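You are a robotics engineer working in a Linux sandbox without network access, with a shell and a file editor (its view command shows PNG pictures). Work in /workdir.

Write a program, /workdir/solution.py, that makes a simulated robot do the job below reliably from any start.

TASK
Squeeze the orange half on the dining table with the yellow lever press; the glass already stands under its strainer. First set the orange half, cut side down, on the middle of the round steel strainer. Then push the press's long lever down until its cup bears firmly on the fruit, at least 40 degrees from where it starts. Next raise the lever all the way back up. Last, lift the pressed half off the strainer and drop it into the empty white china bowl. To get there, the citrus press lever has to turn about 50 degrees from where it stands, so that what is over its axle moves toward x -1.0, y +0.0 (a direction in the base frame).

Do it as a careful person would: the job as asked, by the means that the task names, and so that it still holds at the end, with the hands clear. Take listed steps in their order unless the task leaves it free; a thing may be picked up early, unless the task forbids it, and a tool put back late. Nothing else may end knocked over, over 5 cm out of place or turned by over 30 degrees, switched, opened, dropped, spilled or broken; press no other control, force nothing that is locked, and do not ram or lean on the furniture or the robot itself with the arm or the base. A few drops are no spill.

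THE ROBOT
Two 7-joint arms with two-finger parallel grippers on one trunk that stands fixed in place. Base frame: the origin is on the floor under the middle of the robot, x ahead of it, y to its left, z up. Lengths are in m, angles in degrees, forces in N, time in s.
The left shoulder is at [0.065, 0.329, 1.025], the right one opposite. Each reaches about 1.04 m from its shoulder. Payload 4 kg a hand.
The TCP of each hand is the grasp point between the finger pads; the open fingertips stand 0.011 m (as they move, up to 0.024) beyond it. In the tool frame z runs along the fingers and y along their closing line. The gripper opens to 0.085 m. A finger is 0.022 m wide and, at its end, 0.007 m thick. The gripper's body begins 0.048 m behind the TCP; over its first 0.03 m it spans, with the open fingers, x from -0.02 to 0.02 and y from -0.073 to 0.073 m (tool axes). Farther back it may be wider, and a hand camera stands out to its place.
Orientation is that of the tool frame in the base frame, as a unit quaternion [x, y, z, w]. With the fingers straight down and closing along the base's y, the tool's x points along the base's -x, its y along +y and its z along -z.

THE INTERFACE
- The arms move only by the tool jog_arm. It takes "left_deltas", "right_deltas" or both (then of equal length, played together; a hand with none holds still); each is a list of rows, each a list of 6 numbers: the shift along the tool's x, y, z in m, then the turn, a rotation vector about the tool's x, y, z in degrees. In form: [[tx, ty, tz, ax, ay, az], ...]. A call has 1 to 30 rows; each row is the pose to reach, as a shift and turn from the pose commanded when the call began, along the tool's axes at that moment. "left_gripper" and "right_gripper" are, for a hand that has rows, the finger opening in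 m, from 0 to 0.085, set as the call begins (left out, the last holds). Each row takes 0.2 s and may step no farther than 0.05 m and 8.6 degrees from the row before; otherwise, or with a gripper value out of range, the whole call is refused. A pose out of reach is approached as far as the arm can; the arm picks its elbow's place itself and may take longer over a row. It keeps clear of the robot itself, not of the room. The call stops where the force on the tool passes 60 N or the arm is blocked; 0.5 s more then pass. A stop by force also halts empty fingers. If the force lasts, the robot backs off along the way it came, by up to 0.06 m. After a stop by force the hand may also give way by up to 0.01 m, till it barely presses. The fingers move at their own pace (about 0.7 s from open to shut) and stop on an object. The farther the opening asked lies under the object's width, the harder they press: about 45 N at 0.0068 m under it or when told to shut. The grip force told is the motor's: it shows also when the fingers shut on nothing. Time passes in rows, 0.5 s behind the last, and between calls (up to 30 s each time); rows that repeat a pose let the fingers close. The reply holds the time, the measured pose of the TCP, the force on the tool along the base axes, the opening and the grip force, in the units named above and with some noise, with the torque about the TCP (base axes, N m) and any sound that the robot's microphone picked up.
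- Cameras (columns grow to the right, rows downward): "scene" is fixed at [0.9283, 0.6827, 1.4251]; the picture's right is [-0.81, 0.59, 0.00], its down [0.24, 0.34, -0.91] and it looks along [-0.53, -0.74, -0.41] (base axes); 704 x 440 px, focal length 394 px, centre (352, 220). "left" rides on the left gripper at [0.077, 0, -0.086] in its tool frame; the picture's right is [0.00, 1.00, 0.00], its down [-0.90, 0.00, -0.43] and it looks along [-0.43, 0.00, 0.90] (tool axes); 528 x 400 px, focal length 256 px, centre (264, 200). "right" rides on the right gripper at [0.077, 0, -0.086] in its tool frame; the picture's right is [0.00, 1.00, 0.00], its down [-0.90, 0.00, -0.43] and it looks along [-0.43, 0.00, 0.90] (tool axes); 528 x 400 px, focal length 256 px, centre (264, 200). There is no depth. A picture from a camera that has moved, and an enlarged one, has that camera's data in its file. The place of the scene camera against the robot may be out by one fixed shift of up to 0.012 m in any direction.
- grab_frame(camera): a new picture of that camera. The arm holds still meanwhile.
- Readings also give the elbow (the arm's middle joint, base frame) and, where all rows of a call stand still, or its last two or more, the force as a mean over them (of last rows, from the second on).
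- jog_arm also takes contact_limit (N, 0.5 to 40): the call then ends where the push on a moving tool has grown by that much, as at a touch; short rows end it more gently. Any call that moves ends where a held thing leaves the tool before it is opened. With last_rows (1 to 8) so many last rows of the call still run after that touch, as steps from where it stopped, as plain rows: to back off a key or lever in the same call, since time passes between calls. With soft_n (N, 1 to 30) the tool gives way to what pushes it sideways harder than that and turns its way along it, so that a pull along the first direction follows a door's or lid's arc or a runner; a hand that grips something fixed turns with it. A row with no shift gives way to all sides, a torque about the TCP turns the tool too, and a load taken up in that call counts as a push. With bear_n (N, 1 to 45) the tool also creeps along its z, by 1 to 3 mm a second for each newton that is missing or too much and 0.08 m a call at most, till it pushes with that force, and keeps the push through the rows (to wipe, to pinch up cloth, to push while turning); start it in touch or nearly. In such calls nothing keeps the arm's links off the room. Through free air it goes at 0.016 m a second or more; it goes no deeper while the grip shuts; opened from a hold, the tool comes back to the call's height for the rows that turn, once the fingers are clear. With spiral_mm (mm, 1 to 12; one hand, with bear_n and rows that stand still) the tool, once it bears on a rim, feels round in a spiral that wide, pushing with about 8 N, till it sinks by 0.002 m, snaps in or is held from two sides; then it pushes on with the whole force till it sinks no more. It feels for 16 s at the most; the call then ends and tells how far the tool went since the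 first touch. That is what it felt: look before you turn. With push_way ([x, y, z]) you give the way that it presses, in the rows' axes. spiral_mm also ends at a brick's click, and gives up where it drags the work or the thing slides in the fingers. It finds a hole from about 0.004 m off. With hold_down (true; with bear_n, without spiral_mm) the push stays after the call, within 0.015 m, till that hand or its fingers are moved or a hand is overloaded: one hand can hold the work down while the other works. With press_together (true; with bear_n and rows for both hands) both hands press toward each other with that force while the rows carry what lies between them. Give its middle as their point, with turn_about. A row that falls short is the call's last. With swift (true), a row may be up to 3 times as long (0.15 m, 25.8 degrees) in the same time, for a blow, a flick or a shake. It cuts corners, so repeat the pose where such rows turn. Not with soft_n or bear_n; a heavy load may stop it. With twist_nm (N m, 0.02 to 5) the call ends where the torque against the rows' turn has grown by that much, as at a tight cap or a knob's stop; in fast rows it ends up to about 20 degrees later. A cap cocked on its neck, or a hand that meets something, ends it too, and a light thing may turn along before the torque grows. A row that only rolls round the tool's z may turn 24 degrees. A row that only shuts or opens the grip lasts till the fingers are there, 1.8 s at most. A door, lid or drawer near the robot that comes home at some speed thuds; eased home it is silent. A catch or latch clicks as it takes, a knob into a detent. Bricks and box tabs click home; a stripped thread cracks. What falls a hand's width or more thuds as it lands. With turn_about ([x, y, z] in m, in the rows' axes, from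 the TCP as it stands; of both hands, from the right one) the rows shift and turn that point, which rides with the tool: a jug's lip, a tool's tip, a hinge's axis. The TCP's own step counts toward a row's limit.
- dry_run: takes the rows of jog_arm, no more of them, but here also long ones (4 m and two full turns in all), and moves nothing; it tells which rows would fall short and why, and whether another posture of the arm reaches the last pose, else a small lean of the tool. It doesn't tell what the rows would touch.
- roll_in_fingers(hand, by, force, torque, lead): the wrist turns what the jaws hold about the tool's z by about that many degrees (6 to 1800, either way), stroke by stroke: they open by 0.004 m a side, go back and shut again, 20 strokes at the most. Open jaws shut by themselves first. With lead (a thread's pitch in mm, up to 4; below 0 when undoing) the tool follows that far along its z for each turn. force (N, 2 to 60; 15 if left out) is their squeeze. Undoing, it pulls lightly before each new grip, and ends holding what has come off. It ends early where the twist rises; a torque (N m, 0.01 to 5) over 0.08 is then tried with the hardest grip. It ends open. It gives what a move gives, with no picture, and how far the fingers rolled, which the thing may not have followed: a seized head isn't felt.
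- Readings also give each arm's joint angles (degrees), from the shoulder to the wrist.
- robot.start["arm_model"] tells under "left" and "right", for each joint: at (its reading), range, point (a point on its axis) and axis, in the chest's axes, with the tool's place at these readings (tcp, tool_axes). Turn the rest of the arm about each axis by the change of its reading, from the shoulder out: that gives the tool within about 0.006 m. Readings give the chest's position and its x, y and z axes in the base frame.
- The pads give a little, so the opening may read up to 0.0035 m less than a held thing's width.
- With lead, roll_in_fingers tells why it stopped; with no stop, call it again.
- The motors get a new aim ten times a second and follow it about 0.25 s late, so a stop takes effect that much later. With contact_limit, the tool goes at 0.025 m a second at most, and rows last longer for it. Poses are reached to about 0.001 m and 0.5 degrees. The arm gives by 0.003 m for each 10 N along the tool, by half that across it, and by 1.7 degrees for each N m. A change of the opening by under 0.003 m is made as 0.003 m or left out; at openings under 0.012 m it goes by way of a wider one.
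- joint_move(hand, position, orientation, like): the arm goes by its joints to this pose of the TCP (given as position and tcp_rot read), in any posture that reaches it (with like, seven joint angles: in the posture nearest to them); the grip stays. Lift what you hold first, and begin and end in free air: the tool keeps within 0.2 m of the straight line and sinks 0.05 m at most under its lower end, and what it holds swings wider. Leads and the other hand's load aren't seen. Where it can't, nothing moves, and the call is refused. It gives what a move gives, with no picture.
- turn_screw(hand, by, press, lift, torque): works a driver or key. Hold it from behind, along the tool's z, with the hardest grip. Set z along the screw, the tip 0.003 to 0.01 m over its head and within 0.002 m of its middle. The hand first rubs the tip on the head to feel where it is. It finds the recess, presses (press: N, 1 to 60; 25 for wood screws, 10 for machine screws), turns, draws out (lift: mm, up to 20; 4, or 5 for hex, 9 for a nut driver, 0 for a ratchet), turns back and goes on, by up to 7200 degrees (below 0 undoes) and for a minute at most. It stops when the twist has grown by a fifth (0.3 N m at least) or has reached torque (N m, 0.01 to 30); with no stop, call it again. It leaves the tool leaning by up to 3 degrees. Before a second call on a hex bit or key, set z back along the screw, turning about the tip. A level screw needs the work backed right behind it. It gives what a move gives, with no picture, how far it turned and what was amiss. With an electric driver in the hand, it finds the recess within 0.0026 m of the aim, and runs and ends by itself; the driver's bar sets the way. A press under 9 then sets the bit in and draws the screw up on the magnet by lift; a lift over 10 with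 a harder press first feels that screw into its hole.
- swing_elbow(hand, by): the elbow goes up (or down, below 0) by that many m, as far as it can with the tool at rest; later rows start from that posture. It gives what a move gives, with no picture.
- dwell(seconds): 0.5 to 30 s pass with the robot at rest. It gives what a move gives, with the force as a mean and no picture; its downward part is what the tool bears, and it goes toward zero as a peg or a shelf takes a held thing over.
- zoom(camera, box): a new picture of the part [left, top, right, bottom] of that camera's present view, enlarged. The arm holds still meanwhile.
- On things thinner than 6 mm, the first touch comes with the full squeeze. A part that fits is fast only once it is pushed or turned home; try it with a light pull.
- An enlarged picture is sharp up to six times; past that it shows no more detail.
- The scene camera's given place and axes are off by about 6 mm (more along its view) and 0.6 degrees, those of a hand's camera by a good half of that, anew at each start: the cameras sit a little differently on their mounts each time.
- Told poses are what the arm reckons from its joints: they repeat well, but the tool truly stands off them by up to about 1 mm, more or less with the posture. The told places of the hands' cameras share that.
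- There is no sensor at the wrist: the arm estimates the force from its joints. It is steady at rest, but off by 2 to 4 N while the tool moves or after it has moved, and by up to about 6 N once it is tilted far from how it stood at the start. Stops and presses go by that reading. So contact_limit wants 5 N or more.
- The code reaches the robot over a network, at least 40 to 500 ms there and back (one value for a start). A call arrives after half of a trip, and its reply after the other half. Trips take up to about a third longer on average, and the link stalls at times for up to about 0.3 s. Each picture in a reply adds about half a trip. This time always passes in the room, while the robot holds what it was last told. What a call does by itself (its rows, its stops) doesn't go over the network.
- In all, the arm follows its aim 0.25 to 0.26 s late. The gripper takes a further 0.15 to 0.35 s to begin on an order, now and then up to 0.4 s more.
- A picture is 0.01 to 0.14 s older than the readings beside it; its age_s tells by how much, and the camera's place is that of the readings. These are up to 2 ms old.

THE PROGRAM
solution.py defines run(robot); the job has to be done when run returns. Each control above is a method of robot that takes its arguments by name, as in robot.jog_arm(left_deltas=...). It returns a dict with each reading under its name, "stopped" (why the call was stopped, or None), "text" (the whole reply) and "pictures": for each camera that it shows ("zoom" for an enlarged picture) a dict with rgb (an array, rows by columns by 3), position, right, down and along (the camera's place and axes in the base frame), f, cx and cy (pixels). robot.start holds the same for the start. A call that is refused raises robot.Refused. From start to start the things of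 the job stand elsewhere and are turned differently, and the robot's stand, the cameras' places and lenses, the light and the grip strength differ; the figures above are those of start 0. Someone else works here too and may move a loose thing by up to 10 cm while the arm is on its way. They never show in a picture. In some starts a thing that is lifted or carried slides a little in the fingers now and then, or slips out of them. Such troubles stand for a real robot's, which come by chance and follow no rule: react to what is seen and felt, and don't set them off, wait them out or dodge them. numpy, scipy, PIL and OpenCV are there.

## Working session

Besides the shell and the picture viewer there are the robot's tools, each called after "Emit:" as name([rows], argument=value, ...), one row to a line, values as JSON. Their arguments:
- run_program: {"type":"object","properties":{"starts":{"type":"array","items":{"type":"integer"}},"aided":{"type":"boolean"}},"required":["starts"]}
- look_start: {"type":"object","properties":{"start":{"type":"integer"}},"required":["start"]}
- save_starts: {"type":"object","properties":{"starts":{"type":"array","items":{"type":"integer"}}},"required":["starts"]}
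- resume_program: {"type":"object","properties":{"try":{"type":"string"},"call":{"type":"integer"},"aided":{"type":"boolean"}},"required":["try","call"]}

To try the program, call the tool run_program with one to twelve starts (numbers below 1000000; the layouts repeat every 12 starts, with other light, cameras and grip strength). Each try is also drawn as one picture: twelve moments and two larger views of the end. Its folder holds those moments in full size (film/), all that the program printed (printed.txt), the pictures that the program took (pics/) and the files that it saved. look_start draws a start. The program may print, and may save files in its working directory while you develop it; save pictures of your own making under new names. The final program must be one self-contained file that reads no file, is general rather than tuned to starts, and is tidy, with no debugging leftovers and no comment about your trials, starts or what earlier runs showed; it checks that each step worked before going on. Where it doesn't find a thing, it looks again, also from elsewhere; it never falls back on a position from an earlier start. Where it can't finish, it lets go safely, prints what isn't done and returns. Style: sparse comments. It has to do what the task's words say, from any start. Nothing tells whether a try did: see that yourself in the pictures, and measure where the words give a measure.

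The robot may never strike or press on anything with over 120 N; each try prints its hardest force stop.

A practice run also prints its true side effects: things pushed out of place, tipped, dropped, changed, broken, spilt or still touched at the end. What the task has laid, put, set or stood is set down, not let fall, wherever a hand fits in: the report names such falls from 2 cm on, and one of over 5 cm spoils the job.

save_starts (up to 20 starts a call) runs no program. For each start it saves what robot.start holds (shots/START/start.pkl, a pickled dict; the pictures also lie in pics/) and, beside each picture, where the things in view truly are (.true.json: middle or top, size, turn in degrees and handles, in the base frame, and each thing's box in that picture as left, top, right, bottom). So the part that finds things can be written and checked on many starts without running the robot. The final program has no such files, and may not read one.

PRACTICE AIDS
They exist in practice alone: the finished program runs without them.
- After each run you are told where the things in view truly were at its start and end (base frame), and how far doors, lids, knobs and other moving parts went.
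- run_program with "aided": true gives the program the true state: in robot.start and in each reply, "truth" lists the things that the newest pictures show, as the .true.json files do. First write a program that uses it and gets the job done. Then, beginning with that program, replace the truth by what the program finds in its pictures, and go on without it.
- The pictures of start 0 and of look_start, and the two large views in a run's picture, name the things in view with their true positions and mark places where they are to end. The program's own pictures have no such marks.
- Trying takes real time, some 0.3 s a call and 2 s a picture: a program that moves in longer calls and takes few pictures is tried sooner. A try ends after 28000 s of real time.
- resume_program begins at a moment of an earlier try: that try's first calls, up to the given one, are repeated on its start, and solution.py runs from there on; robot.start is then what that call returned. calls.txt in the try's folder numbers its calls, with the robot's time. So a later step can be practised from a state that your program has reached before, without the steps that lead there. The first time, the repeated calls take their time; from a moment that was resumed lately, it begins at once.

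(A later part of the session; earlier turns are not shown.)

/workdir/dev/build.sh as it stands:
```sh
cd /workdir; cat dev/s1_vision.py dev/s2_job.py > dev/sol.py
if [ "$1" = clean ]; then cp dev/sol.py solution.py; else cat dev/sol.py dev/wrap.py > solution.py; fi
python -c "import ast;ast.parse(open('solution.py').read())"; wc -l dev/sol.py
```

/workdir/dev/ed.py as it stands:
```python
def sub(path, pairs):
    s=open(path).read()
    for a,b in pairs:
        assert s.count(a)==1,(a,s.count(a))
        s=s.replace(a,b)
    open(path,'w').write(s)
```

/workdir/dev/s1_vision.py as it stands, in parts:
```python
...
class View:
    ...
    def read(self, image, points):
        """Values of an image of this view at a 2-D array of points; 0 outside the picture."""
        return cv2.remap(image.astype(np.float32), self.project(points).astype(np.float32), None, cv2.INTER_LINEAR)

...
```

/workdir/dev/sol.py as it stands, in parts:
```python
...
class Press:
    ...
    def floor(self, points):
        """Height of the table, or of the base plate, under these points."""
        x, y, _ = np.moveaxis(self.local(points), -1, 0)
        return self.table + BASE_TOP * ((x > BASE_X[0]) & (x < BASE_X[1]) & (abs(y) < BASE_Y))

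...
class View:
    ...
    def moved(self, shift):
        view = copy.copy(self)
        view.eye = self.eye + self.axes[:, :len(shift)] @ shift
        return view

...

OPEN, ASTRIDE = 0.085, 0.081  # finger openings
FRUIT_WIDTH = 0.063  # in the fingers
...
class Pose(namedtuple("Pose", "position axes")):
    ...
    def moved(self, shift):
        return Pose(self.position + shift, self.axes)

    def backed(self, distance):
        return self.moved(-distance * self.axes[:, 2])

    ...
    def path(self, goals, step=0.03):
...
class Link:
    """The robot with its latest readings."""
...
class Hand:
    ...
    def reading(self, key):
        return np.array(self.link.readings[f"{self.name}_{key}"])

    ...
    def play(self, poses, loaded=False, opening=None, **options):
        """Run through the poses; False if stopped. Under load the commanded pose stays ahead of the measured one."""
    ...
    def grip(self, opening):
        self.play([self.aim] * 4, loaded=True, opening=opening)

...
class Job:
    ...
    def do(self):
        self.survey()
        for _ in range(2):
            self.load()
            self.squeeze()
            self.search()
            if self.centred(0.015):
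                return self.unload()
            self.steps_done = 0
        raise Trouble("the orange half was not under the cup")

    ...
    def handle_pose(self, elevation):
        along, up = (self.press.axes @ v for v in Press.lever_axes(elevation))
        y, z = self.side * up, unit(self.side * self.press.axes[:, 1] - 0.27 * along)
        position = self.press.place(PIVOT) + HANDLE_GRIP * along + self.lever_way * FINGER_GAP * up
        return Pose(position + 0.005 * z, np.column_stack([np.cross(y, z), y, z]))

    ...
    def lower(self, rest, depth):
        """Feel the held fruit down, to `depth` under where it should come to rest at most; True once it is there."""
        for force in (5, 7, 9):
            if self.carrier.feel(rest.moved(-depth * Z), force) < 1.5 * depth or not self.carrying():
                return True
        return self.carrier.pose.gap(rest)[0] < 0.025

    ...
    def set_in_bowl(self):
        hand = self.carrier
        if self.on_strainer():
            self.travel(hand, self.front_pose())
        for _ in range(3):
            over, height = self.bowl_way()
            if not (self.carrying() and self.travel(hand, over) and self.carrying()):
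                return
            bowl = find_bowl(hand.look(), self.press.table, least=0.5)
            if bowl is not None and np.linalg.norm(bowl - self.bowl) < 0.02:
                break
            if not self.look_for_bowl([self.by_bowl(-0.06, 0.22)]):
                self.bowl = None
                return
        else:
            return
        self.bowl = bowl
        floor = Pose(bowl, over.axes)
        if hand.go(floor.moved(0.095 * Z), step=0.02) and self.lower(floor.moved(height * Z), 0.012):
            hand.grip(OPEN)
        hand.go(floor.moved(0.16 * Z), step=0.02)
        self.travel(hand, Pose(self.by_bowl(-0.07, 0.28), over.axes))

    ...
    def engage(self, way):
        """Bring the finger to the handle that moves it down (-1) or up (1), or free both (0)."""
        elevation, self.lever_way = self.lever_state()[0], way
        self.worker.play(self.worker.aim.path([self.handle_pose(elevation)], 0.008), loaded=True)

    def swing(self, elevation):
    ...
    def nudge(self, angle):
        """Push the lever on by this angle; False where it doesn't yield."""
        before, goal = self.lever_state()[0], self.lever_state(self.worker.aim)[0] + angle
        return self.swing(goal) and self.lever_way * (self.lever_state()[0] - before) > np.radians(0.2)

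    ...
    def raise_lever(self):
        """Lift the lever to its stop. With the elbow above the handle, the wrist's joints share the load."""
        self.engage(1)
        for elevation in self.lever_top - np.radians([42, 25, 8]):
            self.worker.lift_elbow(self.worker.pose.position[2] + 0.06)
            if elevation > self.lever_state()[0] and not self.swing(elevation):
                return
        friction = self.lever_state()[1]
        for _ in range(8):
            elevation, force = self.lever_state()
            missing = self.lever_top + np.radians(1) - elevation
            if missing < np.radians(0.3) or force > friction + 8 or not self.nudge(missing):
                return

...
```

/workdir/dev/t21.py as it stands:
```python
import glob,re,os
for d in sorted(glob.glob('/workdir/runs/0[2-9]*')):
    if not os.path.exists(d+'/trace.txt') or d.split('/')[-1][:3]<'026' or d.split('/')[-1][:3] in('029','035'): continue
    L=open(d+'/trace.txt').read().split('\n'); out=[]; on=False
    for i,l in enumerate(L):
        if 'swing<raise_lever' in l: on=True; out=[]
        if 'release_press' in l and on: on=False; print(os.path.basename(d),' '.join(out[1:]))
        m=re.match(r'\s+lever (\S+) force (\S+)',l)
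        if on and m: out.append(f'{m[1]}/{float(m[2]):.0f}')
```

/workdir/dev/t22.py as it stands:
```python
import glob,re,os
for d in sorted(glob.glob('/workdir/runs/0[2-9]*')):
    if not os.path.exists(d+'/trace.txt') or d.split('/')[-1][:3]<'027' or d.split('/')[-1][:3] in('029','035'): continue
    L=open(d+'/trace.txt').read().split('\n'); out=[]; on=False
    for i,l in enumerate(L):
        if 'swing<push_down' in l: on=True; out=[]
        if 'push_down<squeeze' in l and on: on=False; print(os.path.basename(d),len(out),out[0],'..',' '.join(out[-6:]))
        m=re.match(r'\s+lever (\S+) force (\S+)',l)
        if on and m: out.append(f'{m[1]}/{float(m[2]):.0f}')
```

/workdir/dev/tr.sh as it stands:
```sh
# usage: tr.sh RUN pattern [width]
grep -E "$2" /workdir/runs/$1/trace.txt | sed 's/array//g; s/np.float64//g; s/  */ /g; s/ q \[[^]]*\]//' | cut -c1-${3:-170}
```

Emit:
run_program(starts=[60,61,62,63,64,65,66,67,68,69,70,71])

```text
start 60: the program ran to its end; ended at 152 s after 88 calls; force stops 0; side effects: none; picture: runs/037_start60/film.png
truly, at the start (base frame, m): orange half middle [0.49, 0.046, 0.806], turned -8.0 degrees; citrus press strainer top [0.68, -0.17, 0.96], turned -90.0 degrees; citrus press lever middle [0.691, -0.17, 1.131], turned to 0.5 degrees (shut 0.0, open 60.0); china bowl middle [0.711, 0.047, 0.829], turned -169.0 degrees; china lid middle [0.65, 0.36, 0.84], turned -180.0 degrees; juice glass middle [0.68, -0.17, 0.858], turned 180.0 degrees
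truly, at the end (base frame, m): orange half middle [0.705, 0.046, 0.81], turned -11.0 degrees; citrus press strainer top [0.68, -0.17, 0.96], turned -90.0 degrees; citrus press lever middle [0.691, -0.17, 1.132], turned to 0.1 degrees (shut 0.0, open 60.0); china bowl middle [0.711, 0.047, 0.829], turned -169.0 degrees; juice glass middle [0.68, -0.17, 0.858], turned -180.0 degrees; citrus press middle [0.66, -0.17, 0.908], turned -90.0 degrees; peach middle [0.962, 0.068, 0.918], turned 85.0 degrees; peach middle [1.014, 0.055, 0.968], turned -85.0 degrees; peach middle [0.987, 0.138, 0.917], turned 72.0 degrees; peach middle [1.013, 0.009, 0.915], turned -40.0 degrees; china lid middle [0.65, 0.36, 0.84], turned -180.0 degrees; peach middle [1.037, 0.13, 0.976], turned 62.0 degrees; peach middle [1.036, 0.078, 0.901], turned -49.0 degrees; terracotta bowl middle [1.035, 0.08, 0.902], turned -168.0 degrees
truly, parts that move: citrus press lever turns from 0 (shut) to 60 (open) degrees: 0.5 at the start, -0 to 60 on the way, 0.1 at the end

start 61: the program ran to its end; ended at 196 s after 94 calls; force stops 0; side effects: none; picture: runs/037_start61/film.png
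truly, at the start (base frame, m): orange half middle [0.499, 0.177, 0.806], turned 140.0 degrees; citrus press strainer top [0.68, -0.07, 0.96], turned -90.0 degrees; citrus press lever middle [0.691, -0.07, 1.131], turned to 0.5 degrees (shut 0.0, open 60.0); china bowl middle [0.677, 0.255, 0.829], turned 93.0 degrees; china lid middle [0.65, 0.46, 0.84], turned -180.0 degrees
truly, at the end (base frame, m): orange half middle [0.67, 0.255, 0.809], turned 141.0 degrees; citrus press strainer top [0.68, -0.07, 0.96], turned -90.0 degrees; citrus press lever middle [0.691, -0.07, 1.132], turned to 0.1 degrees (shut 0.0, open 60.0); china bowl middle [0.677, 0.255, 0.829], turned 93.0 degrees; juice glass middle [0.68, -0.07, 0.858], turned -180.0 degrees; china lid middle [0.65, 0.46, 0.84], turned -180.0 degrees; citrus press middle [0.66, -0.07, 0.908], turned -90.0 degrees; peach middle [0.962, 0.168, 0.918], turned 85.0 degrees; peach middle [0.987, 0.238, 0.917], turned 72.0 degrees; peach middle [1.014, 0.155, 0.968], turned -85.0 degrees; peach middle [1.037, 0.23, 0.976], turned 62.0 degrees
truly, parts that move: citrus press lever turns from 0 (shut) to 60 (open) degrees: 0.5 at the start, -0 to 60 on the way, 0.1 at the end

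start 62: the program ran to its end; ended at 172 s after 99 calls; force stops 0; side effects: none; picture: runs/037_start62/film.png
truly, at the start (base frame, m): orange half middle [0.505, 0.115, 0.806], turned 20.0 degrees; citrus press strainer top [0.68, -0.07, 0.96], turned -90.0 degrees; citrus press lever middle [0.691, -0.07, 1.131], turned to 0.5 degrees (shut 0.0, open 60.0); china bowl middle [0.699, 0.239, 0.829], turned -9.0 degrees; china lid middle [0.65, 0.46, 0.84], turned -180.0 degrees
truly, at the end (base frame, m): orange half middle [0.694, 0.242, 0.809], turned 7.0 degrees; citrus press strainer top [0.68, -0.069, 0.96], turned -90.0 degrees; citrus press lever middle [0.691, -0.07, 1.132], turned to 0.2 degrees (shut 0.0, open 60.0); china bowl middle [0.699, 0.24, 0.829], turned -9.0 degrees; juice glass middle [0.68, -0.07, 0.858], turned -180.0 degrees; citrus press middle [0.66, -0.07, 0.908], turned -90.0 degrees; china lid middle [0.65, 0.46, 0.84], turned -180.0 degrees; peach middle [0.962, 0.168, 0.918], turned 85.0 degrees; peach middle [0.987, 0.238, 0.917], turned 72.0 degrees; peach middle [1.014, 0.155, 0.968], turned -85.0 degrees; peach middle [1.037, 0.23, 0.976], turned 62.0 degrees; peach middle [1.013, 0.109, 0.915], turned -40.0 degrees; peach middle [1.036, 0.178, 0.901], turned -49.0 degrees
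truly, parts that move: citrus press lever turns from 0 (shut) to 60 (open) degrees: 0.5 at the start, -0 to 60 on the way, 0.2 at the end

start 63: the program ran to its end; ended at 157 s after 93 calls; force stops 0; side effects: none; picture: runs/037_start63/film.png
truly, at the start (base frame, m): orange half middle [0.522, 0.283, 0.806], turned -56.0 degrees; citrus press strainer top [0.68, -0.07, 0.96], turned -90.0 degrees; citrus press lever middle [0.691, -0.07, 1.131], turned to 0.5 degrees (shut 0.0, open 60.0); china bowl middle [0.725, 0.169, 0.829], turned -87.0 degrees; china lid middle [0.65, 0.46, 0.84], turned -180.0 degrees
truly, at the end (base frame, m): orange half middle [0.719, 0.166, 0.809], turned -73.0 degrees; citrus press strainer top [0.68, -0.07, 0.96], turned -90.0 degrees; citrus press lever middle [0.691, -0.07, 1.132], turned to 0.1 degrees (shut 0.0, open 60.0); china bowl middle [0.724, 0.167, 0.829], turned -87.0 degrees; juice glass middle [0.68, -0.07, 0.858], turned -180.0 degrees; citrus press middle [0.66, -0.07, 0.908], turned -90.0 degrees; peach middle [0.962, 0.168, 0.918], turned 85.0 degrees; peach middle [0.987, 0.238, 0.917], turned 72.0 degrees; peach middle [1.014, 0.155, 0.968], turned -85.0 degrees; china lid middle [0.65, 0.46, 0.84], turned -180.0 degrees; peach middle [1.013, 0.109, 0.915], turned -40.0 degrees; peach middle [1.038, 0.23, 0.976], turned 62.0 degrees; peach middle [1.036, 0.178, 0.901], turned -49.0 degrees; terracotta bowl middle [1.035, 0.18, 0.902], turned -168.0 degrees; wooden riser middle [1.035, 0.18, 0.824], turned -180.0 degrees; peach middle [1.058, 0.248, 0.91], turned -156.0 degrees
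truly, parts that move: citrus press lever turns from 0 (shut) to 60 (open) degrees: 0.5 at the start, -0 to 60 on the way, 0.1 at the end

start 64: the program ran to its end; ended at 153 s after 91 calls; force stops 0; side effects: none; picture: runs/037_start64/film.png
truly, at the start (base frame, m): orange half middle [0.509, 0.108, 0.806], turned -98.0 degrees; citrus press strainer top [0.68, -0.17, 0.96], turned -90.0 degrees; citrus press lever middle [0.691, -0.17, 1.131], turned to 0.5 degrees (shut 0.0, open 60.0); china bowl middle [0.701, 0.049, 0.829], turned -10.0 degrees; china lid middle [0.65, 0.36, 0.84], turned -180.0 degrees; juice glass middle [0.68, -0.17, 0.858], turned 180.0 degrees
truly, at the end (base frame, m): orange half middle [0.691, 0.049, 0.809], turned -95.0 degrees; citrus press strainer top [0.682, -0.17, 0.96], turned -89.0 degrees; citrus press lever middle [0.694, -0.17, 1.132], turned to 0.2 degrees (shut 0.0, open 60.0); china bowl middle [0.701, 0.049, 0.829], turned -10.0 degrees; juice glass middle [0.682, -0.17, 0.858], turned -179.0 degrees; citrus press middle [0.662, -0.17, 0.908], turned -89.0 degrees; peach middle [0.962, 0.068, 0.918], turned 85.0 degrees; peach middle [1.013, 0.055, 0.968], turned -85.0 degrees; peach middle [0.987, 0.138, 0.917], turned 72.0 degrees; china lid middle [0.65, 0.36, 0.84], turned -180.0 degrees; peach middle [1.013, 0.009, 0.915], turned -40.0 degrees; peach middle [1.038, 0.13, 0.976], turned 62.0 degrees; peach middle [1.036, 0.078, 0.901], turned -49.0 degrees; terracotta bowl middle [1.035, 0.08, 0.902], turned -168.0 degrees
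truly, parts that move: citrus press lever turns from 0 (shut) to 60 (open) degrees: 0.5 at the start, -0 to 60 on the way, 0.2 at the end

start 65: the program ran to its end; ended at 183 s after 89 calls; force stops 0; side effects: none; picture: runs/037_start65/film.png
truly, at the start (base frame, m): orange half middle [0.505, 0.124, 0.806], turned -107.0 degrees; citrus press strainer top [0.68, -0.07, 0.96], turned -90.0 degrees; citrus press lever middle [0.691, -0.07, 1.131], turned to 0.5 degrees (shut 0.0, open 60.0); china bowl middle [0.665, 0.21, 0.829], turned -180.0 degrees; china lid middle [0.65, 0.46, 0.84], turned -180.0 degrees
truly, at the end (base frame, m): orange half middle [0.65, 0.211, 0.809], turned -108.0 degrees; citrus press strainer top [0.68, -0.07, 0.96], turned -90.0 degrees; citrus press lever middle [0.692, -0.07, 1.132], turned to 0.1 degrees (shut 0.0, open 60.0); china bowl middle [0.658, 0.212, 0.829], turned -179.0 degrees; juice glass middle [0.68, -0.07, 0.858], turned -180.0 degrees; citrus press middle [0.66, -0.07, 0.908], turned -90.0 degrees; china lid middle [0.65, 0.46, 0.84], turned -180.0 degrees; peach middle [0.962, 0.168, 0.918], turned 85.0 degrees; peach middle [0.987, 0.238, 0.917], turned 72.0 degrees; peach middle [1.014, 0.155, 0.968], turned -85.0 degrees
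truly, parts that move: citrus press lever turns from 0 (shut) to 60 (open) degrees: 0.5 at the start, -0 to 60 on the way, 0.1 at the end

start 66: the program ran to its end; ended at 166 s after 87 calls; force stops 0; side effects: none; picture: runs/037_start66/film.png
truly, at the start (base frame, m): orange half middle [0.513, 0.195, 0.806], turned -111.0 degrees; citrus press strainer top [0.68, -0.07, 0.96], turned -90.0 degrees; citrus press lever middle [0.691, -0.07, 1.131], turned to 0.5 degrees (shut 0.0, open 60.0); china bowl middle [0.709, 0.215, 0.829], turned -81.0 degrees; china lid middle [0.65, 0.46, 0.84], turned -180.0 degrees
truly, at the end (base frame, m): orange half middle [0.701, 0.212, 0.809], turned -116.0 degrees; citrus press strainer top [0.68, -0.07, 0.96], turned -90.0 degrees; citrus press lever middle [0.691, -0.07, 1.132], turned to 0.1 degrees (shut 0.0, open 60.0); china bowl middle [0.709, 0.215, 0.829], turned -81.0 degrees; juice glass middle [0.68, -0.07, 0.858], turned -180.0 degrees; citrus press middle [0.66, -0.07, 0.908], turned -90.0 degrees; china lid middle [0.65, 0.46, 0.84], turned -180.0 degrees; peach middle [0.962, 0.168, 0.918], turned 85.0 degrees; peach middle [0.987, 0.238, 0.917], turned 72.0 degrees; peach middle [1.014, 0.155, 0.968], turned -85.0 degrees; peach middle [1.038, 0.23, 0.976], turned 62.0 degrees; peach middle [1.013, 0.109, 0.915], turned -40.0 degrees; peach middle [1.036, 0.178, 0.901], turned -49.0 degrees; terracotta bowl middle [1.035, 0.18, 0.902], turned -168.0 degrees; peach middle [1.058, 0.248, 0.91], turned -156.0 degrees
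truly, parts that move: citrus press lever turns from 0 (shut) to 60 (open) degrees: 0.5 at the start, 0.1 to 60 on the way, 0.1 at the end

start 67: the program ran to its end; ended at 170 s after 88 calls; force stops 0; side effects: none; picture: runs/037_start67/film.png
truly, at the start (base frame, m): orange half middle [0.502, 0.104, 0.806], turned -121.0 degrees; citrus press strainer top [0.68, -0.12, 0.96], turned -90.0 degrees; citrus press lever middle [0.691, -0.12, 1.131], turned to 0.5 degrees (shut 0.0, open 60.0); china bowl middle [0.669, 0.184, 0.829], turned -178.0 degrees; china lid middle [0.65, 0.41, 0.84], turned -180.0 degrees
truly, at the end (base frame, m): orange half middle [0.662, 0.184, 0.809], turned -117.0 degrees; citrus press strainer top [0.687, -0.12, 0.96], turned -89.0 degrees; citrus press lever middle [0.699, -0.12, 1.132], turned to 0.1 degrees (shut 0.0, open 60.0); china bowl middle [0.669, 0.184, 0.829], turned -178.0 degrees; juice glass middle [0.687, -0.12, 0.858], turned -179.0 degrees; citrus press middle [0.667, -0.12, 0.908], turned -89.0 degrees; china lid middle [0.65, 0.41, 0.84], turned -180.0 degrees; peach middle [0.962, 0.118, 0.918], turned 85.0 degrees; peach middle [0.987, 0.188, 0.917], turned 72.0 degrees; peach middle [1.014, 0.105, 0.968], turned -85.0 degrees; peach middle [1.037, 0.18, 0.976], turned 62.0 degrees
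truly, parts that move: citrus press lever turns from 0 (shut) to 60 (open) degrees: 0.5 at the start, -0 to 60 on the way, 0.1 at the end

start 68: the program ran to its end; ended at 156 s after 90 calls; force stops 0; side effects: none; picture: runs/037_start68/film.png
truly, at the start (base frame, m): orange half middle [0.485, 0.126, 0.806], turned -92.0 degrees; citrus press strainer top [0.68, -0.12, 0.96], turned -90.0 degrees; citrus press lever middle [0.691, -0.12, 1.131], turned to 0.5 degrees (shut 0.0, open 60.0); china bowl middle [0.741, 0.086, 0.829], turned 90.0 degrees; china lid middle [0.65, 0.41, 0.84], turned -180.0 degrees
truly, at the end (base frame, m): orange half middle [0.734, 0.085, 0.809], turned -90.0 degrees; citrus press strainer top [0.68, -0.12, 0.96], turned -90.0 degrees; citrus press lever middle [0.691, -0.12, 1.132], turned to 0.1 degrees (shut 0.0, open 60.0); china bowl middle [0.741, 0.085, 0.829], turned 90.0 degrees; juice glass middle [0.68, -0.12, 0.858], turned -180.0 degrees; citrus press middle [0.66, -0.12, 0.908], turned -90.0 degrees; peach middle [0.962, 0.118, 0.918], turned 85.0 degrees; peach middle [1.014, 0.105, 0.968], turned -85.0 degrees; peach middle [0.987, 0.188, 0.917], turned 72.0 degrees; peach middle [1.013, 0.059, 0.915], turned -40.0 degrees; peach middle [1.037, 0.18, 0.976], turned 62.0 degrees; peach middle [1.036, 0.128, 0.901], turned -49.0 degrees; terracotta bowl middle [1.035, 0.13, 0.902], turned -168.0 degrees; china lid middle [0.65, 0.41, 0.84], turned -180.0 degrees; wooden riser middle [1.035, 0.13, 0.824], turned -180.0 degrees; peach middle [1.087, 0.134, 0.97], turned -176.0 degrees
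truly, parts that move: citrus press lever turns from 0 (shut) to 60 (open) degrees: 0.5 at the start, -0 to 60 on the way, 0.1 at the end

start 69: the program ran to its end; ended at 159 s after 92 calls; force stops 1, the hardest at 60 N; side effects: none; picture: runs/037_start69/film.png
truly, at the start (base frame, m): orange half middle [0.498, 0.028, 0.806], turned 154.0 degrees; citrus press strainer top [0.68, -0.12, 0.96], turned -90.0 degrees; citrus press lever middle [0.691, -0.12, 1.131], turned to 0.5 degrees (shut 0.0, open 60.0); china bowl middle [0.595, 0.193, 0.829], turned 177.0 degrees; china lid middle [0.65, 0.41, 0.84], turned -180.0 degrees
truly, at the end (base frame, m): orange half middle [0.588, 0.192, 0.809], turned 155.0 degrees; citrus press strainer top [0.682, -0.12, 0.96], turned -90.0 degrees; citrus press lever middle [0.693, -0.121, 1.132], turned to 0.1 degrees (shut 0.0, open 60.0); china bowl middle [0.594, 0.191, 0.829], turned 177.0 degrees; juice glass middle [0.682, -0.12, 0.858], turned -180.0 degrees; citrus press middle [0.662, -0.12, 0.908], turned -90.0 degrees; china lid middle [0.65, 0.41, 0.84], turned -180.0 degrees
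truly, parts that move: citrus press lever turns from 0 (shut) to 60 (open) degrees: 0.5 at the start, -0 to 60 on the way, 0.1 at the end

start 70: the program ran to its end; ended at 206 s after 114 calls; force stops 0; side effects: none; picture: runs/037_start70/film.png
truly, at the start (base frame, m): orange half middle [0.509, 0.215, 0.806], turned 28.0 degrees; citrus press strainer top [0.68, -0.07, 0.96], turned -90.0 degrees; citrus press lever middle [0.691, -0.07, 1.131], turned to 0.5 degrees (shut 0.0, open 60.0); china bowl middle [0.697, 0.152, 0.829], turned -174.0 degrees; china lid middle [0.65, 0.46, 0.84], turned -180.0 degrees
truly, at the end (base frame, m): orange half middle [0.69, 0.157, 0.81], turned -12.0 degrees; citrus press strainer top [0.68, -0.069, 0.96], turned -90.0 degrees; citrus press lever middle [0.691, -0.069, 1.132], turned to 0.1 degrees (shut 0.0, open 60.0); china bowl middle [0.697, 0.152, 0.829], turned -174.0 degrees; juice glass middle [0.68, -0.069, 0.858], turned -180.0 degrees; citrus press middle [0.66, -0.069, 0.908], turned -90.0 degrees; peach middle [0.962, 0.168, 0.918], turned 85.0 degrees; china lid middle [0.65, 0.46, 0.84], turned -180.0 degrees; peach middle [0.987, 0.238, 0.917], turned 72.0 degrees; peach middle [1.014, 0.155, 0.968], turned -85.0 degrees; peach middle [1.013, 0.109, 0.915], turned -40.0 degrees; peach middle [1.038, 0.23, 0.976], turned 62.0 degrees; peach middle [1.036, 0.178, 0.901], turned -49.0 degrees
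truly, parts that move: citrus press lever turns from 0 (shut) to 60 (open) degrees: 0.5 at the start, 0.1 to 60 on the way, 0.1 at the end

start 71: the program ran to its end; ended at 166 s after 92 calls; force stops 0; side effects: none; picture: runs/037_start71/film.png
truly, at the start (base frame, m): orange half middle [0.517, 0.097, 0.806], turned -153.0 degrees; citrus press strainer top [0.68, -0.17, 0.96], turned -90.0 degrees; citrus press lever middle [0.691, -0.17, 1.131], turned to 0.5 degrees (shut 0.0, open 60.0); china bowl middle [0.714, 0.077, 0.829], turned 97.0 degrees; china lid middle [0.65, 0.36, 0.84], turned -180.0 degrees; juice glass middle [0.68, -0.17, 0.858], turned 180.0 degrees
truly, at the end (base frame, m): orange half middle [0.707, 0.077, 0.809], turned -168.0 degrees; citrus press strainer top [0.68, -0.17, 0.96], turned -90.0 degrees; citrus press lever middle [0.691, -0.17, 1.132], turned to 0.1 degrees (shut 0.0, open 60.0); china bowl middle [0.714, 0.078, 0.829], turned 97.0 degrees; juice glass middle [0.68, -0.17, 0.858], turned -180.0 degrees; citrus press middle [0.66, -0.17, 0.908], turned -90.0 degrees; peach middle [0.962, 0.068, 0.918], turned 85.0 degrees; china lid middle [0.65, 0.36, 0.84], turned -180.0 degrees; peach middle [0.987, 0.138, 0.917], turned 72.0 degrees; peach middle [1.013, 0.055, 0.968], turned -85.0 degrees; peach middle [1.013, 0.009, 0.915], turned -40.0 degrees; peach middle [1.038, 0.13, 0.976], turned 62.0 degrees; peach middle [1.036, 0.078, 0.901], turned -49.0 degrees; terracotta bowl middle [1.035, 0.08, 0.902], turned -168.0 degrees
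truly, parts that move: citrus press lever turns from 0 (shut) to 60 (open) degrees: 0.5 at the start, -0 to 60 on the way, 0.1 at the end
```

```bash
cd /workdir && python dev/story.py 037_start62 037_start65 037_start67 037_start69 037_start70 | cut -c1-600; cat runs/037_*/printed.txt; cd dev; python t21.py | grep 037; python t22.py | grep 037; cd ..; sh dev/tr.sh 037_start69 "swing|lever|bear_down" 200 | sed -n '1,200p' | grep -B8 -A10 -E "passed|stopped" | head -40; sh dev/tr.sh 037_start65 "set_in_bowl|find_bowl" 160 | tail -8
```

```text
037_start62: see(0.503 0.114 0.790 t0) pinch#12:25N set_on_strainer#17 see(0.678 -0.070 0.959 t0) steady_press#30 release_press#59 see(0.677 -0.070 0.957 t0) pinch#76:32N LOST#77 see(0.667 -0.072 0.958 t0) pinch#87:28N set_in_bowl#93 see(0.691 0.242 0.793 t0)
037_start65: see(0.506 0.125 0.787 t0) pinch#12:24N set_on_strainer#17 see(0.681 -0.070 0.962 t0) steady_press#30 release_press#59 see(0.682 -0.070 0.960 t1) pinch#76:24N set_in_bowl#82 see(0.649 0.213 0.794 t0)
037_start67: see(0.504 0.105 0.788 t0) pinch#12:22N set_on_strainer#17 see(0.680 -0.120 0.960 t0) steady_press#30 release_press#60 see(0.684 -0.121 0.959 t0) pinch#76:22N set_in_bowl#82 see(0.656 0.184 0.795 t0)
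037_start69: see(0.496 0.027 0.791 t0) pinch#13:30N set_on_strainer#18 see(0.679 -0.121 0.960 t0) steady_press#31 FORCE#61 release_press#62 see(0.678 -0.122 0.958 t0) pinch#80:31N set_in_bowl#86 see(0.585 0.191 0.794 t0)
037_start70: see(0.510 0.215 0.789 t0) short pinch#13:24N set_on_strainer#18 see(0.683 -0.070 0.959 t0) steady_press#32 release_press#62 see(0.683 -0.070 0.957 t0) pinch#78:23N LOST#79 see(0.662 -0.065 0.960 t0) pinch#89:23N LOST#90 see(0.645 -0.066 0.962 t12) pinch#101:32N set_in_bowl#108 see(0.684 0.156 0.794 t0)
037_start60 9.2/12 9.2/12 0.1/14 0.1/14 0.1/14
037_start61 9.3/18 9.3/18 -0.2/22 -0.2/22 -0.2/22 -0.5/28 -0.5/28 -0.5/28
037_start62 10.2/19 10.2/19 -0.4/20 -0.4/20 -0.4/20
037_start63 9.7/16 9.7/16 -0.1/17 -0.1/17 -0.1/17
037_start64 9.4/12 9.4/12 0.3/16 0.3/16 0.3/16 0.2/22 0.2/22
037_start65 10.4/19 10.4/19 -0.1/20 -0.1/20 -0.1/20
037_start66 9.3/15 9.3/15 -0.4/15 -0.4/15 -0.4/15
037_start67 9.2/13 9.2/13 0.1/21 0.1/21 0.1/21 -1.3/18 -1.3/18 -1.3/18
037_start68 9.3/14 9.3/14 -0.0/20 -0.0/20 -0.0/20 -0.2/24 -0.2/24
037_start69 10.4/20 10.4/20 -0.5/22 -0.5/22 -0.5/22
037_start70 10.6/19 10.6/19 0.0/19 0.0/19 0.0/19
037_start71 9.7/17 9.7/17 -0.3/22 -0.3/22 -0.3/22 -0.5/28 -0.5/28
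037_start60 21 42.1/8 .. 58.2/12 58.2/12 60.2/20 60.2/20 60.2/20 60.2/40
037_start61 24 40.5/11 .. 58.3/21 58.3/21 59.9/25 59.9/25 59.9/25 60.0/38
037_start62 24 40.5/18 .. 58.7/29 58.7/29 60.1/33 60.1/33 60.1/33 60.0/46
037_start63 24 41.2/11 .. 59.2/21 59.2/21 60.0/30 60.0/30 60.0/30 60.1/39
037_start64 21 41.9/6 .. 57.6/10 57.6/10 59.6/15 59.6/15 59.6/15 59.7/39
037_start65 24 40.9/13 .. 58.4/25 58.4/25 60.0/26 60.0/26 60.0/26 60.0/42
037_start66 24 41.5/7 .. 58.7/18 58.7/18 59.9/26 59.9/26 59.9/26 59.9/34
037_start67 24 41.0/11 .. 59.2/21 59.2/21 60.0/34 60.0/34 60.0/34 60.0/38
037_start68 24 41.0/13 .. 58.6/23 58.6/23 60.0/31 60.0/31 60.0/31 60.0/43
037_start69 27 40.6/22 .. 58.7/31 58.7/31 60.2/34 60.2/34 60.2/34 60.1/47
037_start70 27 40.5/22 .. 59.2/29 59.2/29 60.0/38 60.0/38 60.0/38 60.0/49
037_start71 24 40.5/18 .. 58.3/27 58.3/27 59.9/32 59.9/32 59.9/32 60.0/49
 find_bowl (([0.657, 0.211, 0.79 ]), None) 0.07s
82 164.8 l set_in_bowl<wrapped 5 [0.6574, 0.21, 0.8852] F [-1.1, 1.8, 0.7] w 0.0648 18.6 
83 169.4 l lower<set_in_bowl 16 [0.658, 0.2114, 0.8237] F [0.7, 2.1, 4.2] w 0.0641 18.1 
84 175.8 l set_in_bowl<wrapped 4 [0.6567, 0.2111, 0.8214] F [-1.4, 1.5, -0.4] w 0.0792 0.1 
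85 178.2 l set_in_bowl<wrapped 8 [0.6558, 0.2107, 0.9481] F [-2.1, 1.9, 0.2] w 0.0848 0.0 
86 179.4 l set_in_bowl<wrapped 2 [0.6572, 0.2115, 0.9495] F [-2.0, 1.7, -0.3] w 0.0848 0.0 
87 181.4 l travel<set_in_bowl 6 [0.5871, 0.2104, 1.0704] F [0.2, 2.1, -1.7] w 0.0848 0.0 
 find_bowl (([0.66 , 0.211, 0.79 ]), None) 0.08s
```

```bash
cd /workdir && grep -v "  lever" runs/037_start69/trace.txt | sed 's/array//g; s/  */ /g' | awk '$1>=54 && $1<=66' | cut -c1-330; echo; grep -v "  lever" runs/037_start67/trace.txt | sed 's/array//g; s/  */ /g' | awk '$1>=53 && $1<=61' | cut -c1-230; echo;  sh dev/tr.sh 037_start65 "set_in_bowl|find_bowl" 160; sed -n '82,86p' runs/037_start65/calls.txt | cut -c1-300
```

```text
54 99.4 r engage<raise_lever 11 [0.5049, -0.1168, 1.0626] F [1.2, -3.5, 2.0] w 0.0851 0.0 q [-55, 99, -104, 119, 53, 21, 126] 
55 102.0 r raise_lever<squeeze 0 [0.5049, -0.1168, 1.0624] F [0.1, -2.2, 2.5] w 0.0851 0.0 q [-58, 88, -93, 119, 3, 14, 174] 
56 104.6 r swing<raise_lever 10 [0.524, -0.1164, 1.1337] F [-2.7, -5.4, -18.8] w 0.0856 0.9 q [-57, 74, -98, 110, 1, 22, 145] ('oF', [-6.1, 6.0, 26.2]) 
57 106.4 r raise_lever<squeeze 0 [0.5242, -0.1164, 1.1345] F [-2.9, -5.6, -17.4] w 0.0856 0.6 q [-58, 68, -91, 111, -24, 24, 168] 
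58 109.0 r swing<raise_lever 10 [0.5632, -0.1161, 1.1991] F [-8.5, -7.4, -16.6] w 0.0856 1.0 q [-53, 57, -88, 94, -23, 39, 142] ('oF', [-6.0, 6.1, 26.3]) 
59 111.6 r swing<raise_lever 10 [0.6192, -0.116, 1.2494] F [-13.8, -9.4, -13.9] w 0.0856 0.9 q [-42, 51, -77, 71, -24, 58, 118] ('oF', [-5.3, 5.5, 25.4]) 
60 113.6 r swing<nudge 7 [0.6622, -0.1157, 1.2728] F [-19.4, -10.7, -11.1] w 0.0856 0.8 q [-31, 52, -70, 51, -22, 70, 103] ('oF', [-5.5, 5.9, 25.8]) 
61 114.5 r engage<release_press 5 [0.6615, -0.116, 1.274] F [0.1, -2.3, 3.2] w 0.0851 0.0 q [-32, 52, -70, 52, -23, 70, 103] stopped in row 2 (left hand): the force on the tool passed its limit at 60 N (the readings 
62 117.2 r release_press<squeeze 7 [0.6495, -0.2217, 1.2987] F [0.9, -1.3, 2.9] w 0.0851 0.1 q [-38, 53, -71, 42, -23, 85, 102] 
63 119.1 l release_press<squeeze 7 [0.5548, -0.0726, 0.8645] F [0.2, 0.6, -0.3] w 0.0 27.3 q [8, 51, -53, 100, 88, 35, 112] 
64 120.7 l release_press<squeeze 5 [0.5536, -0.0715, 0.8483] F [0.8, 0.2, 1.6] w 0.0 27.7 q [8, 52, -52, 100, 89, 34, 110] 
65 122.5 l release_press<squeeze 6 [0.4943, -0.0226, 0.9655] F [1.1, -1.4, 0.9] w 0.0 27.3 q [-5, 37, -67, 107, 70, 40, 123] 
66 124.7 l release_press<squeeze 4 [0.4945, -0.0226, 0.9653] F [1.1, -1.5, 0.8] w 0.0851 0.1 q [-5, 37, -67, 107, 70, 40, 123] 

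53 110.7 r swing<raise_lever 10 [0.5272, -0.1161, 1.1371] F [-1.8, -4.4, -17.3] w 0.0855 1.1 q [-56, 74, -98, 110, 0, 21, 146] ('oF', [-9.2, 6.9, 24.0]) 
54 112.7 r raise_lever<squeeze 0 [0.5271, -0.1158, 1.138] F [-2.6, -4.7, -15.0] w 0.0855 0.5 q [-58, 66, -90, 110, -30, 24, 174] 
55 115.4 r swing<raise_lever 10 [0.5671, -0.1156, 1.2018] F [-4.0, -4.5, -16.2] w 0.0855 0.9 q [-53, 55, -86, 94, -28, 39, 145] ('oF', [-8.5, 6.2, 23.1]) 
56 118.1 r swing<raise_lever 10 [0.6247, -0.1152, 1.2517] F [-5.9, -5.4, -13.7] w 0.0855 0.3 q [-41, 50, -75, 70, -27, 58, 120] ('oF', [-8.5, 6.3, 23.2]) 
57 120.0 r swing<nudge 6 [0.6612, -0.1147, 1.2714] F [-15.0, -8.0, -15.2] w 0.0855 1.1 q [-32, 51, -68, 53, -25, 70, 106] ('oF', [-7.9, 5.9, 22.6]) 
58 120.9 r swing<nudge 1 [0.6674, -0.1159, 1.2719] F [-11.0, -5.8, -16.6] w 0.0855 0.6 q [-31, 52, -67, 51, -25, 70, 104] ('oF', [2.6, -0.3, 18.6]) 
59 122.8 r engage<release_press 5 [0.6407, -0.1162, 1.2597] F [3.3, -2.2, -2.1] w 0.0851 0.0 q [-37, 49, -70, 62, -27, 64, 108] 
60 125.6 r release_press<squeeze 7 [0.627, -0.2213, 1.2848] F [1.1, -3.6, -1.9] w 0.0851 0.1 q [-44, 50, -71, 55, -27, 78, 107] 
61 127.7 l release_press<squeeze 7 [0.5585, -0.0741, 0.8478] F [-1.7, 0.3, -2.1] w 0.0 27.5 q [4, 58, -61, 99, 95, 43, 109] 

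 find_bowl (([0.66 , 0.208, 0.788]), None) 0.07s
 find_bowl (([0.666, 0.211, 0.788]), None) 0.08s
 find_bowl (None, None) 0.07s
 find_bowl (None, None) 0.08s
78 158.5 l travel<set_in_bowl 5 [0.5611, -0.0708, 1.0387] F [-0.3, 3.9, 0.5] w 0.0648 18.8 
80 162.5 l travel<set_in_bowl 14 [0.6523, 0.2114, 0.9476] F [-1.4, -0.2, -0.1] w 0.0648 18.9 
81 pic 22 left set_in_bowl<wrapped
 find_bowl (([0.657, 0.211, 0.79 ]), None) 0.07s
82 164.8 l set_in_bowl<wrapped 5 [0.6574, 0.21, 0.8852] F [-1.1, 1.8, 0.7] w 0.0648 18.6 
83 169.4 l lower<set_in_bowl 16 [0.658, 0.2114, 0.8237] F [0.7, 2.1, 4.2] w 0.0641 18.1 
84 175.8 l set_in_bowl<wrapped 4 [0.6567, 0.2111, 0.8214] F [-1.4, 1.5, -0.4] w 0.0792 0.1 
85 178.2 l set_in_bowl<wrapped 8 [0.6558, 0.2107, 0.9481] F [-2.1, 1.9, 0.2] w 0.0848 0.0 
86 179.4 l set_in_bowl<wrapped 2 [0.6572, 0.2115, 0.9495] F [-2.0, 1.7, -0.3] w 0.0848 0.0 
87 181.4 l travel<set_in_bowl 6 [0.5871, 0.2104, 1.0704] F [0.2, 2.1, -1.7] w 0.0848 0.0 
 find_bowl (([0.66 , 0.211, 0.79 ]), None) 0.08s
82 164.8 s jog_arm
83 169.4 s jog_arm
84 175.8 s jog_arm
85 178.2 s jog_arm
86 179.4 s jog_arm
```

```bash
cd /workdir/dev && python - <<'E'
from ed import sub
sub('s2_job.py',[
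("""            missing = self.lever_top + np.radians(1) - elevation
            if missing < np.radians(0.3) or force > friction + 8 or not self.nudge(missing):
""","""            missing = self.lever_top - elevation
            if missing < 0 or force > friction + 8 or not self.nudge(missing + np.radians(1)):
"""),
("""        self.worker.play(self.worker.aim.path([self.handle_pose(elevation)], 0.008), loaded=True)
""","""        for _ in range(2):
            if self.worker.play(self.worker.aim.path([self.handle_pose(elevation)], 0.008), loaded=True):
                return
"""),
("OPEN, ASTRIDE = 0.085, 0.081  # finger openings","OPEN, ASTRIDE, LOOSE = 0.085, 0.081, 0.077  # finger openings"),
("""self.lower(floor.moved(height * Z), 0.012):
            hand.grip(OPEN)""","""self.lower(floor.moved(height * Z), 0.012):
            hand.grip(LOOSE)"""),
])
E
sh build.sh; cd ..; sh dev/tr.sh 037_start70 "pinch|pick<|fit_fruit" 200 | tail -24; cat dev/sol.py > solution.py; cat >> solution.py <<'E'

def run(robot):
    np.set_printoptions(precision=4, suppress=True)
    link = Link(robot); link.readings.setdefault("chest position", [0, 0, 1.025]); h = Hand(link, "left"); start = h.pose
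    def show(tag):
        rep = robot.grab_frame(camera="right")
        t = [x for x in rep["truth"] if x["name"] == "orange half"]
        print(tag, h.pose.position, h.reading("force"), h.opening, h.reading("grasp_force"), t and (t[0]["centre"], t[0].get("tilt"), t[0].get("size")))
    show("start")
    for pose in start.path([start.moved(0.006 * Z), start.backed(0.06)], 0.008):
        ok = h.play([pose]); show(ok)
        if not ok: break
E
```

```text
1157 dev/sol.py
 fit_fruit ((([0.509, 0.215, 0.79 ]), 0.2, 'err', None), ([0.91])) 0.02s
11 41.8 l pick<wrapped 2 [0.5073, 0.2138, 0.8426] F [-1.8, -3.3, 0.7] w 0.0813 0.1 
12 44.0 l pick<wrapped 8 [0.5066, 0.2138, 0.8123] F [-2.3, 0.4, 0.3] w 0.0813 0.1 
13 46.7 l pinch<pick 4 [0.5075, 0.2142, 0.8127] F [-1.6, 1.1, 0.7] w 0.0645 23.8 
14 48.5 l pick<wrapped 6 [0.5071, 0.2149, 0.8626] F [-2.4, -1.2, -1.4] w 0.0645 23.7 
 fit_fruit ((([ 0.562, -0.07 , 1.012]), 1.5, 'err', None), ([0.62, 0.65])) 0.04s
 fit_fruit ((([ 0.644, -0.069, 0.996]), 1.6, 'err', None), ([0.6 , 0.69])) 0.04s
 fit_fruit ((([ 0.684, -0.071, 0.957]), 1.6, 'err', None), ([0.65, 0.83])) 0.03s
76 149.4 l pick<wrapped 2 [0.657, -0.0633, 1.0054] F [-2.5, -1.4, 0.4] w 0.0813 0.1 
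77 151.9 l pick<wrapped 9 [0.682, -0.0704, 0.9803] F [-1.2, -1.5, -0.2] w 0.0813 0.0 
78 154.8 l pinch<pick 4 [0.6816, -0.07, 0.9811] F [-0.9, -1.8, 1.2] w 0.0645 23.0 
79 156.7 l pick<wrapped 7 [0.6411, -0.0585, 1.0232] F [-1.0, -2.0, -0.1] w 0.0587 0.0 stopped in row 7 (left hand): the held thing left the tool; the commanded pose is now the 
 fit_fruit ((([ 0.662, -0.066, 0.96 ]), 0.2, 'err', None), ([0.88, 1. ])) 0.04s
87 163.0 l pick<wrapped 2 [0.6344, -0.0653, 1.0068] F [0.6, -0.3, 1.1] w 0.0808 0.0 
88 165.5 l pick<wrapped 9 [0.6606, -0.066, 0.9835] F [-2.3, -1.7, 1.0] w 0.0808 0.1 
89 167.9 l pinch<pick 4 [0.6598, -0.066, 0.9829] F [-0.5, -0.8, -0.4] w 0.0645 22.8 
90 169.7 l pick<wrapped 7 [0.6165, -0.0655, 1.0253] F [1.3, -1.1, 0.0] w 0.0587 0.0 stopped in row 7 (left hand): the held thing left the tool; the commanded pose is now the 
 fit_fruit ((([ 0.645, -0.066, 0.962]), 11.3, 'err', None), ([0.82, 0.92])) 0.03s
98 178.3 l pick<wrapped 2 [0.6211, -0.0792, 1.0073] F [-1.2, -0.3, 1.2] w 0.0813 0.0 
99 180.8 l pick<wrapped 9 [0.6423, -0.0671, 0.9816] F [-2.4, -3.0, 1.8] w 0.0813 0.0 
100 183.2 l pinch<pick 4 [0.6432, -0.0677, 0.9827] F [-1.3, -2.2, 3.6] w 0.0645 23.8 
101 184.7 l pinch<pick 4 [0.6427, -0.0678, 0.9828] F [-1.7, -1.7, 2.6] w 0.0633 32.3 
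102 186.8 l pick<wrapped 7 [0.6061, -0.0887, 1.0257] F [-0.2, 0.7, 1.3] w 0.0633 31.8 
```

Emit:
resume_program(try="037_start70", call=78, aided=true)

```text
start 70: the program ran to its end; ended at 160 s after 9 calls; force stops 0; side effects: none; picture: runs/038_start70/film.png
truly, at the start (base frame, m): orange half middle [0.509, 0.215, 0.806], turned 28.0 degrees; citrus press strainer top [0.68, -0.07, 0.96], turned -90.0 degrees; citrus press lever middle [0.691, -0.07, 1.131], turned to 0.5 degrees (shut 0.0, open 60.0); china bowl middle [0.697, 0.152, 0.829], turned -174.0 degrees; china lid middle [0.65, 0.46, 0.84], turned -180.0 degrees
truly, at the end (base frame, m): orange half middle [0.667, -0.068, 0.976], turned 13.0 degrees; citrus press strainer top [0.68, -0.07, 0.96], turned -90.0 degrees; citrus press lever middle [0.692, -0.07, 1.132], turned to 0.2 degrees (shut 0.0, open 60.0); china bowl middle [0.697, 0.152, 0.829], turned -174.0 degrees; juice glass middle [0.68, -0.07, 0.858], turned -180.0 degrees; citrus press middle [0.66, -0.07, 0.908], turned -90.0 degrees; peach middle [0.962, 0.168, 0.918], turned 85.0 degrees; peach middle [1.013, 0.109, 0.915], turned -40.0 degrees; peach middle [1.014, 0.155, 0.968], turned -85.0 degrees
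truly, parts that move: citrus press lever turns from 0 (shut) to 60 (open) degrees: 0.5 at the start, 0.1 to 60 on the way, 0.2 at the end
start [ 0.6815 -0.07    0.9811] [-0.9 -1.8  1.2] 0.0645 22.8 ([0.683, -0.072, 0.976], 0, [0.072, 0.072, 0.032])
True [ 0.6814 -0.0699  0.9865] [ 0.7  0.4 -1.2] 0.0645 23.0 ([0.683, -0.071, 0.981], 0, [0.072, 0.072, 0.032])
True [ 0.6757 -0.0677  0.9924] [-0.4 -1.9 -0.9] 0.0645 23.6 ([0.678, -0.069, 0.987], 0, [0.072, 0.072, 0.032])
True [ 0.6703 -0.0674  0.9971] [-0.5 -0.3 -0.6] 0.0645 23.1 ([0.672, -0.069, 0.992], 0, [0.072, 0.072, 0.032])
False [ 0.6635 -0.0656  1.003 ] [0.5 0.6 0.1] 0.0587 0.1 ([0.667, -0.068, 0.976], 0, [0.072, 0.072, 0.032])
```

```bash
cd /workdir && sh dev/build.sh clean && cp dev/s1_vision.py dev/s1_v39.py && cp dev/s2_job.py dev/s2_v39.py && awk 'length>120' solution.py; grep -nE "open\(|pickle|truth|print\(|trial|start [0-9]" solution.py; python - <<'E'
import ast,collections
src=open('/workdir/solution.py').read(); t=ast.parse(src)
used=collections.Counter([n.id for n in ast.walk(t) if isinstance(n,ast.Name) and isinstance(n.ctx,ast.Load)]+[n.attr for n in ast.walk(t) if isinstance(n,ast.Attribute) and isinstance(n.ctx,ast.Load)])
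defs=[n.name for n in ast.walk(t) if isinstance(n,(ast.FunctionDef,ast.ClassDef))]+[n.id for n in ast.walk(t) if isinstance(n,ast.Name) and isinstance(n.ctx,ast.Store)]
print('unused',{d for d in defs if not used[d]})
E
grep -n "#" solution.py; md5sum solution.py
```

```text
1157 dev/sol.py
1157:        print(f"Stopped: {problem}. Not done: {'; '.join(STEPS[job.steps_done:])}.")
unused {'run', '__init__', '_'}
20:# The press's own frame: on the table under the strainer's middle, x toward the column.
29:# How far a fit may take the fruit from its guess: sideways, in height and in tilt.
31:VIEW_SLACK = 0.0013  # how far one view may be shifted against another
32:LIKELY, SURE = 0.49, 0.6  # scores of a sighting
40:# ---------------------------------------------------------------- geometry
164:# ---------------------------------------------------------------- pictures
435:    known[int(view.centre[1] + 0.12 * view.f):] = 0  # the fingers
455:# ---------------------------------------------------------------- hands
457:OPEN, ASTRIDE, LOOSE = 0.085, 0.081, 0.077  # finger openings
458:FRUIT_WIDTH = 0.063  # in the fingers
459:ELBOW_OUT = [-85, 47, -140, 113, 48, 82, 138]  # joint angles that leave room for the whole job
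461:FINGER_GAP = 0.03  # between the lever's handle and either open finger
462:LEVER_GIVE = np.radians(0.11)  # how far the arm lags on the lever for each newton
615:# ---------------------------------------------------------------- the job
626:        self.side = 1  # the carrier's side of the press
628:        self.held = None  # the carried fruit in the tool's frame
644:    # Looking
748:    # Poses and routes
809:    # Handling the fruit
1019:    # Working the lever
166ed1e61dd3c0db9907a3c51aa8783e  solution.py
```

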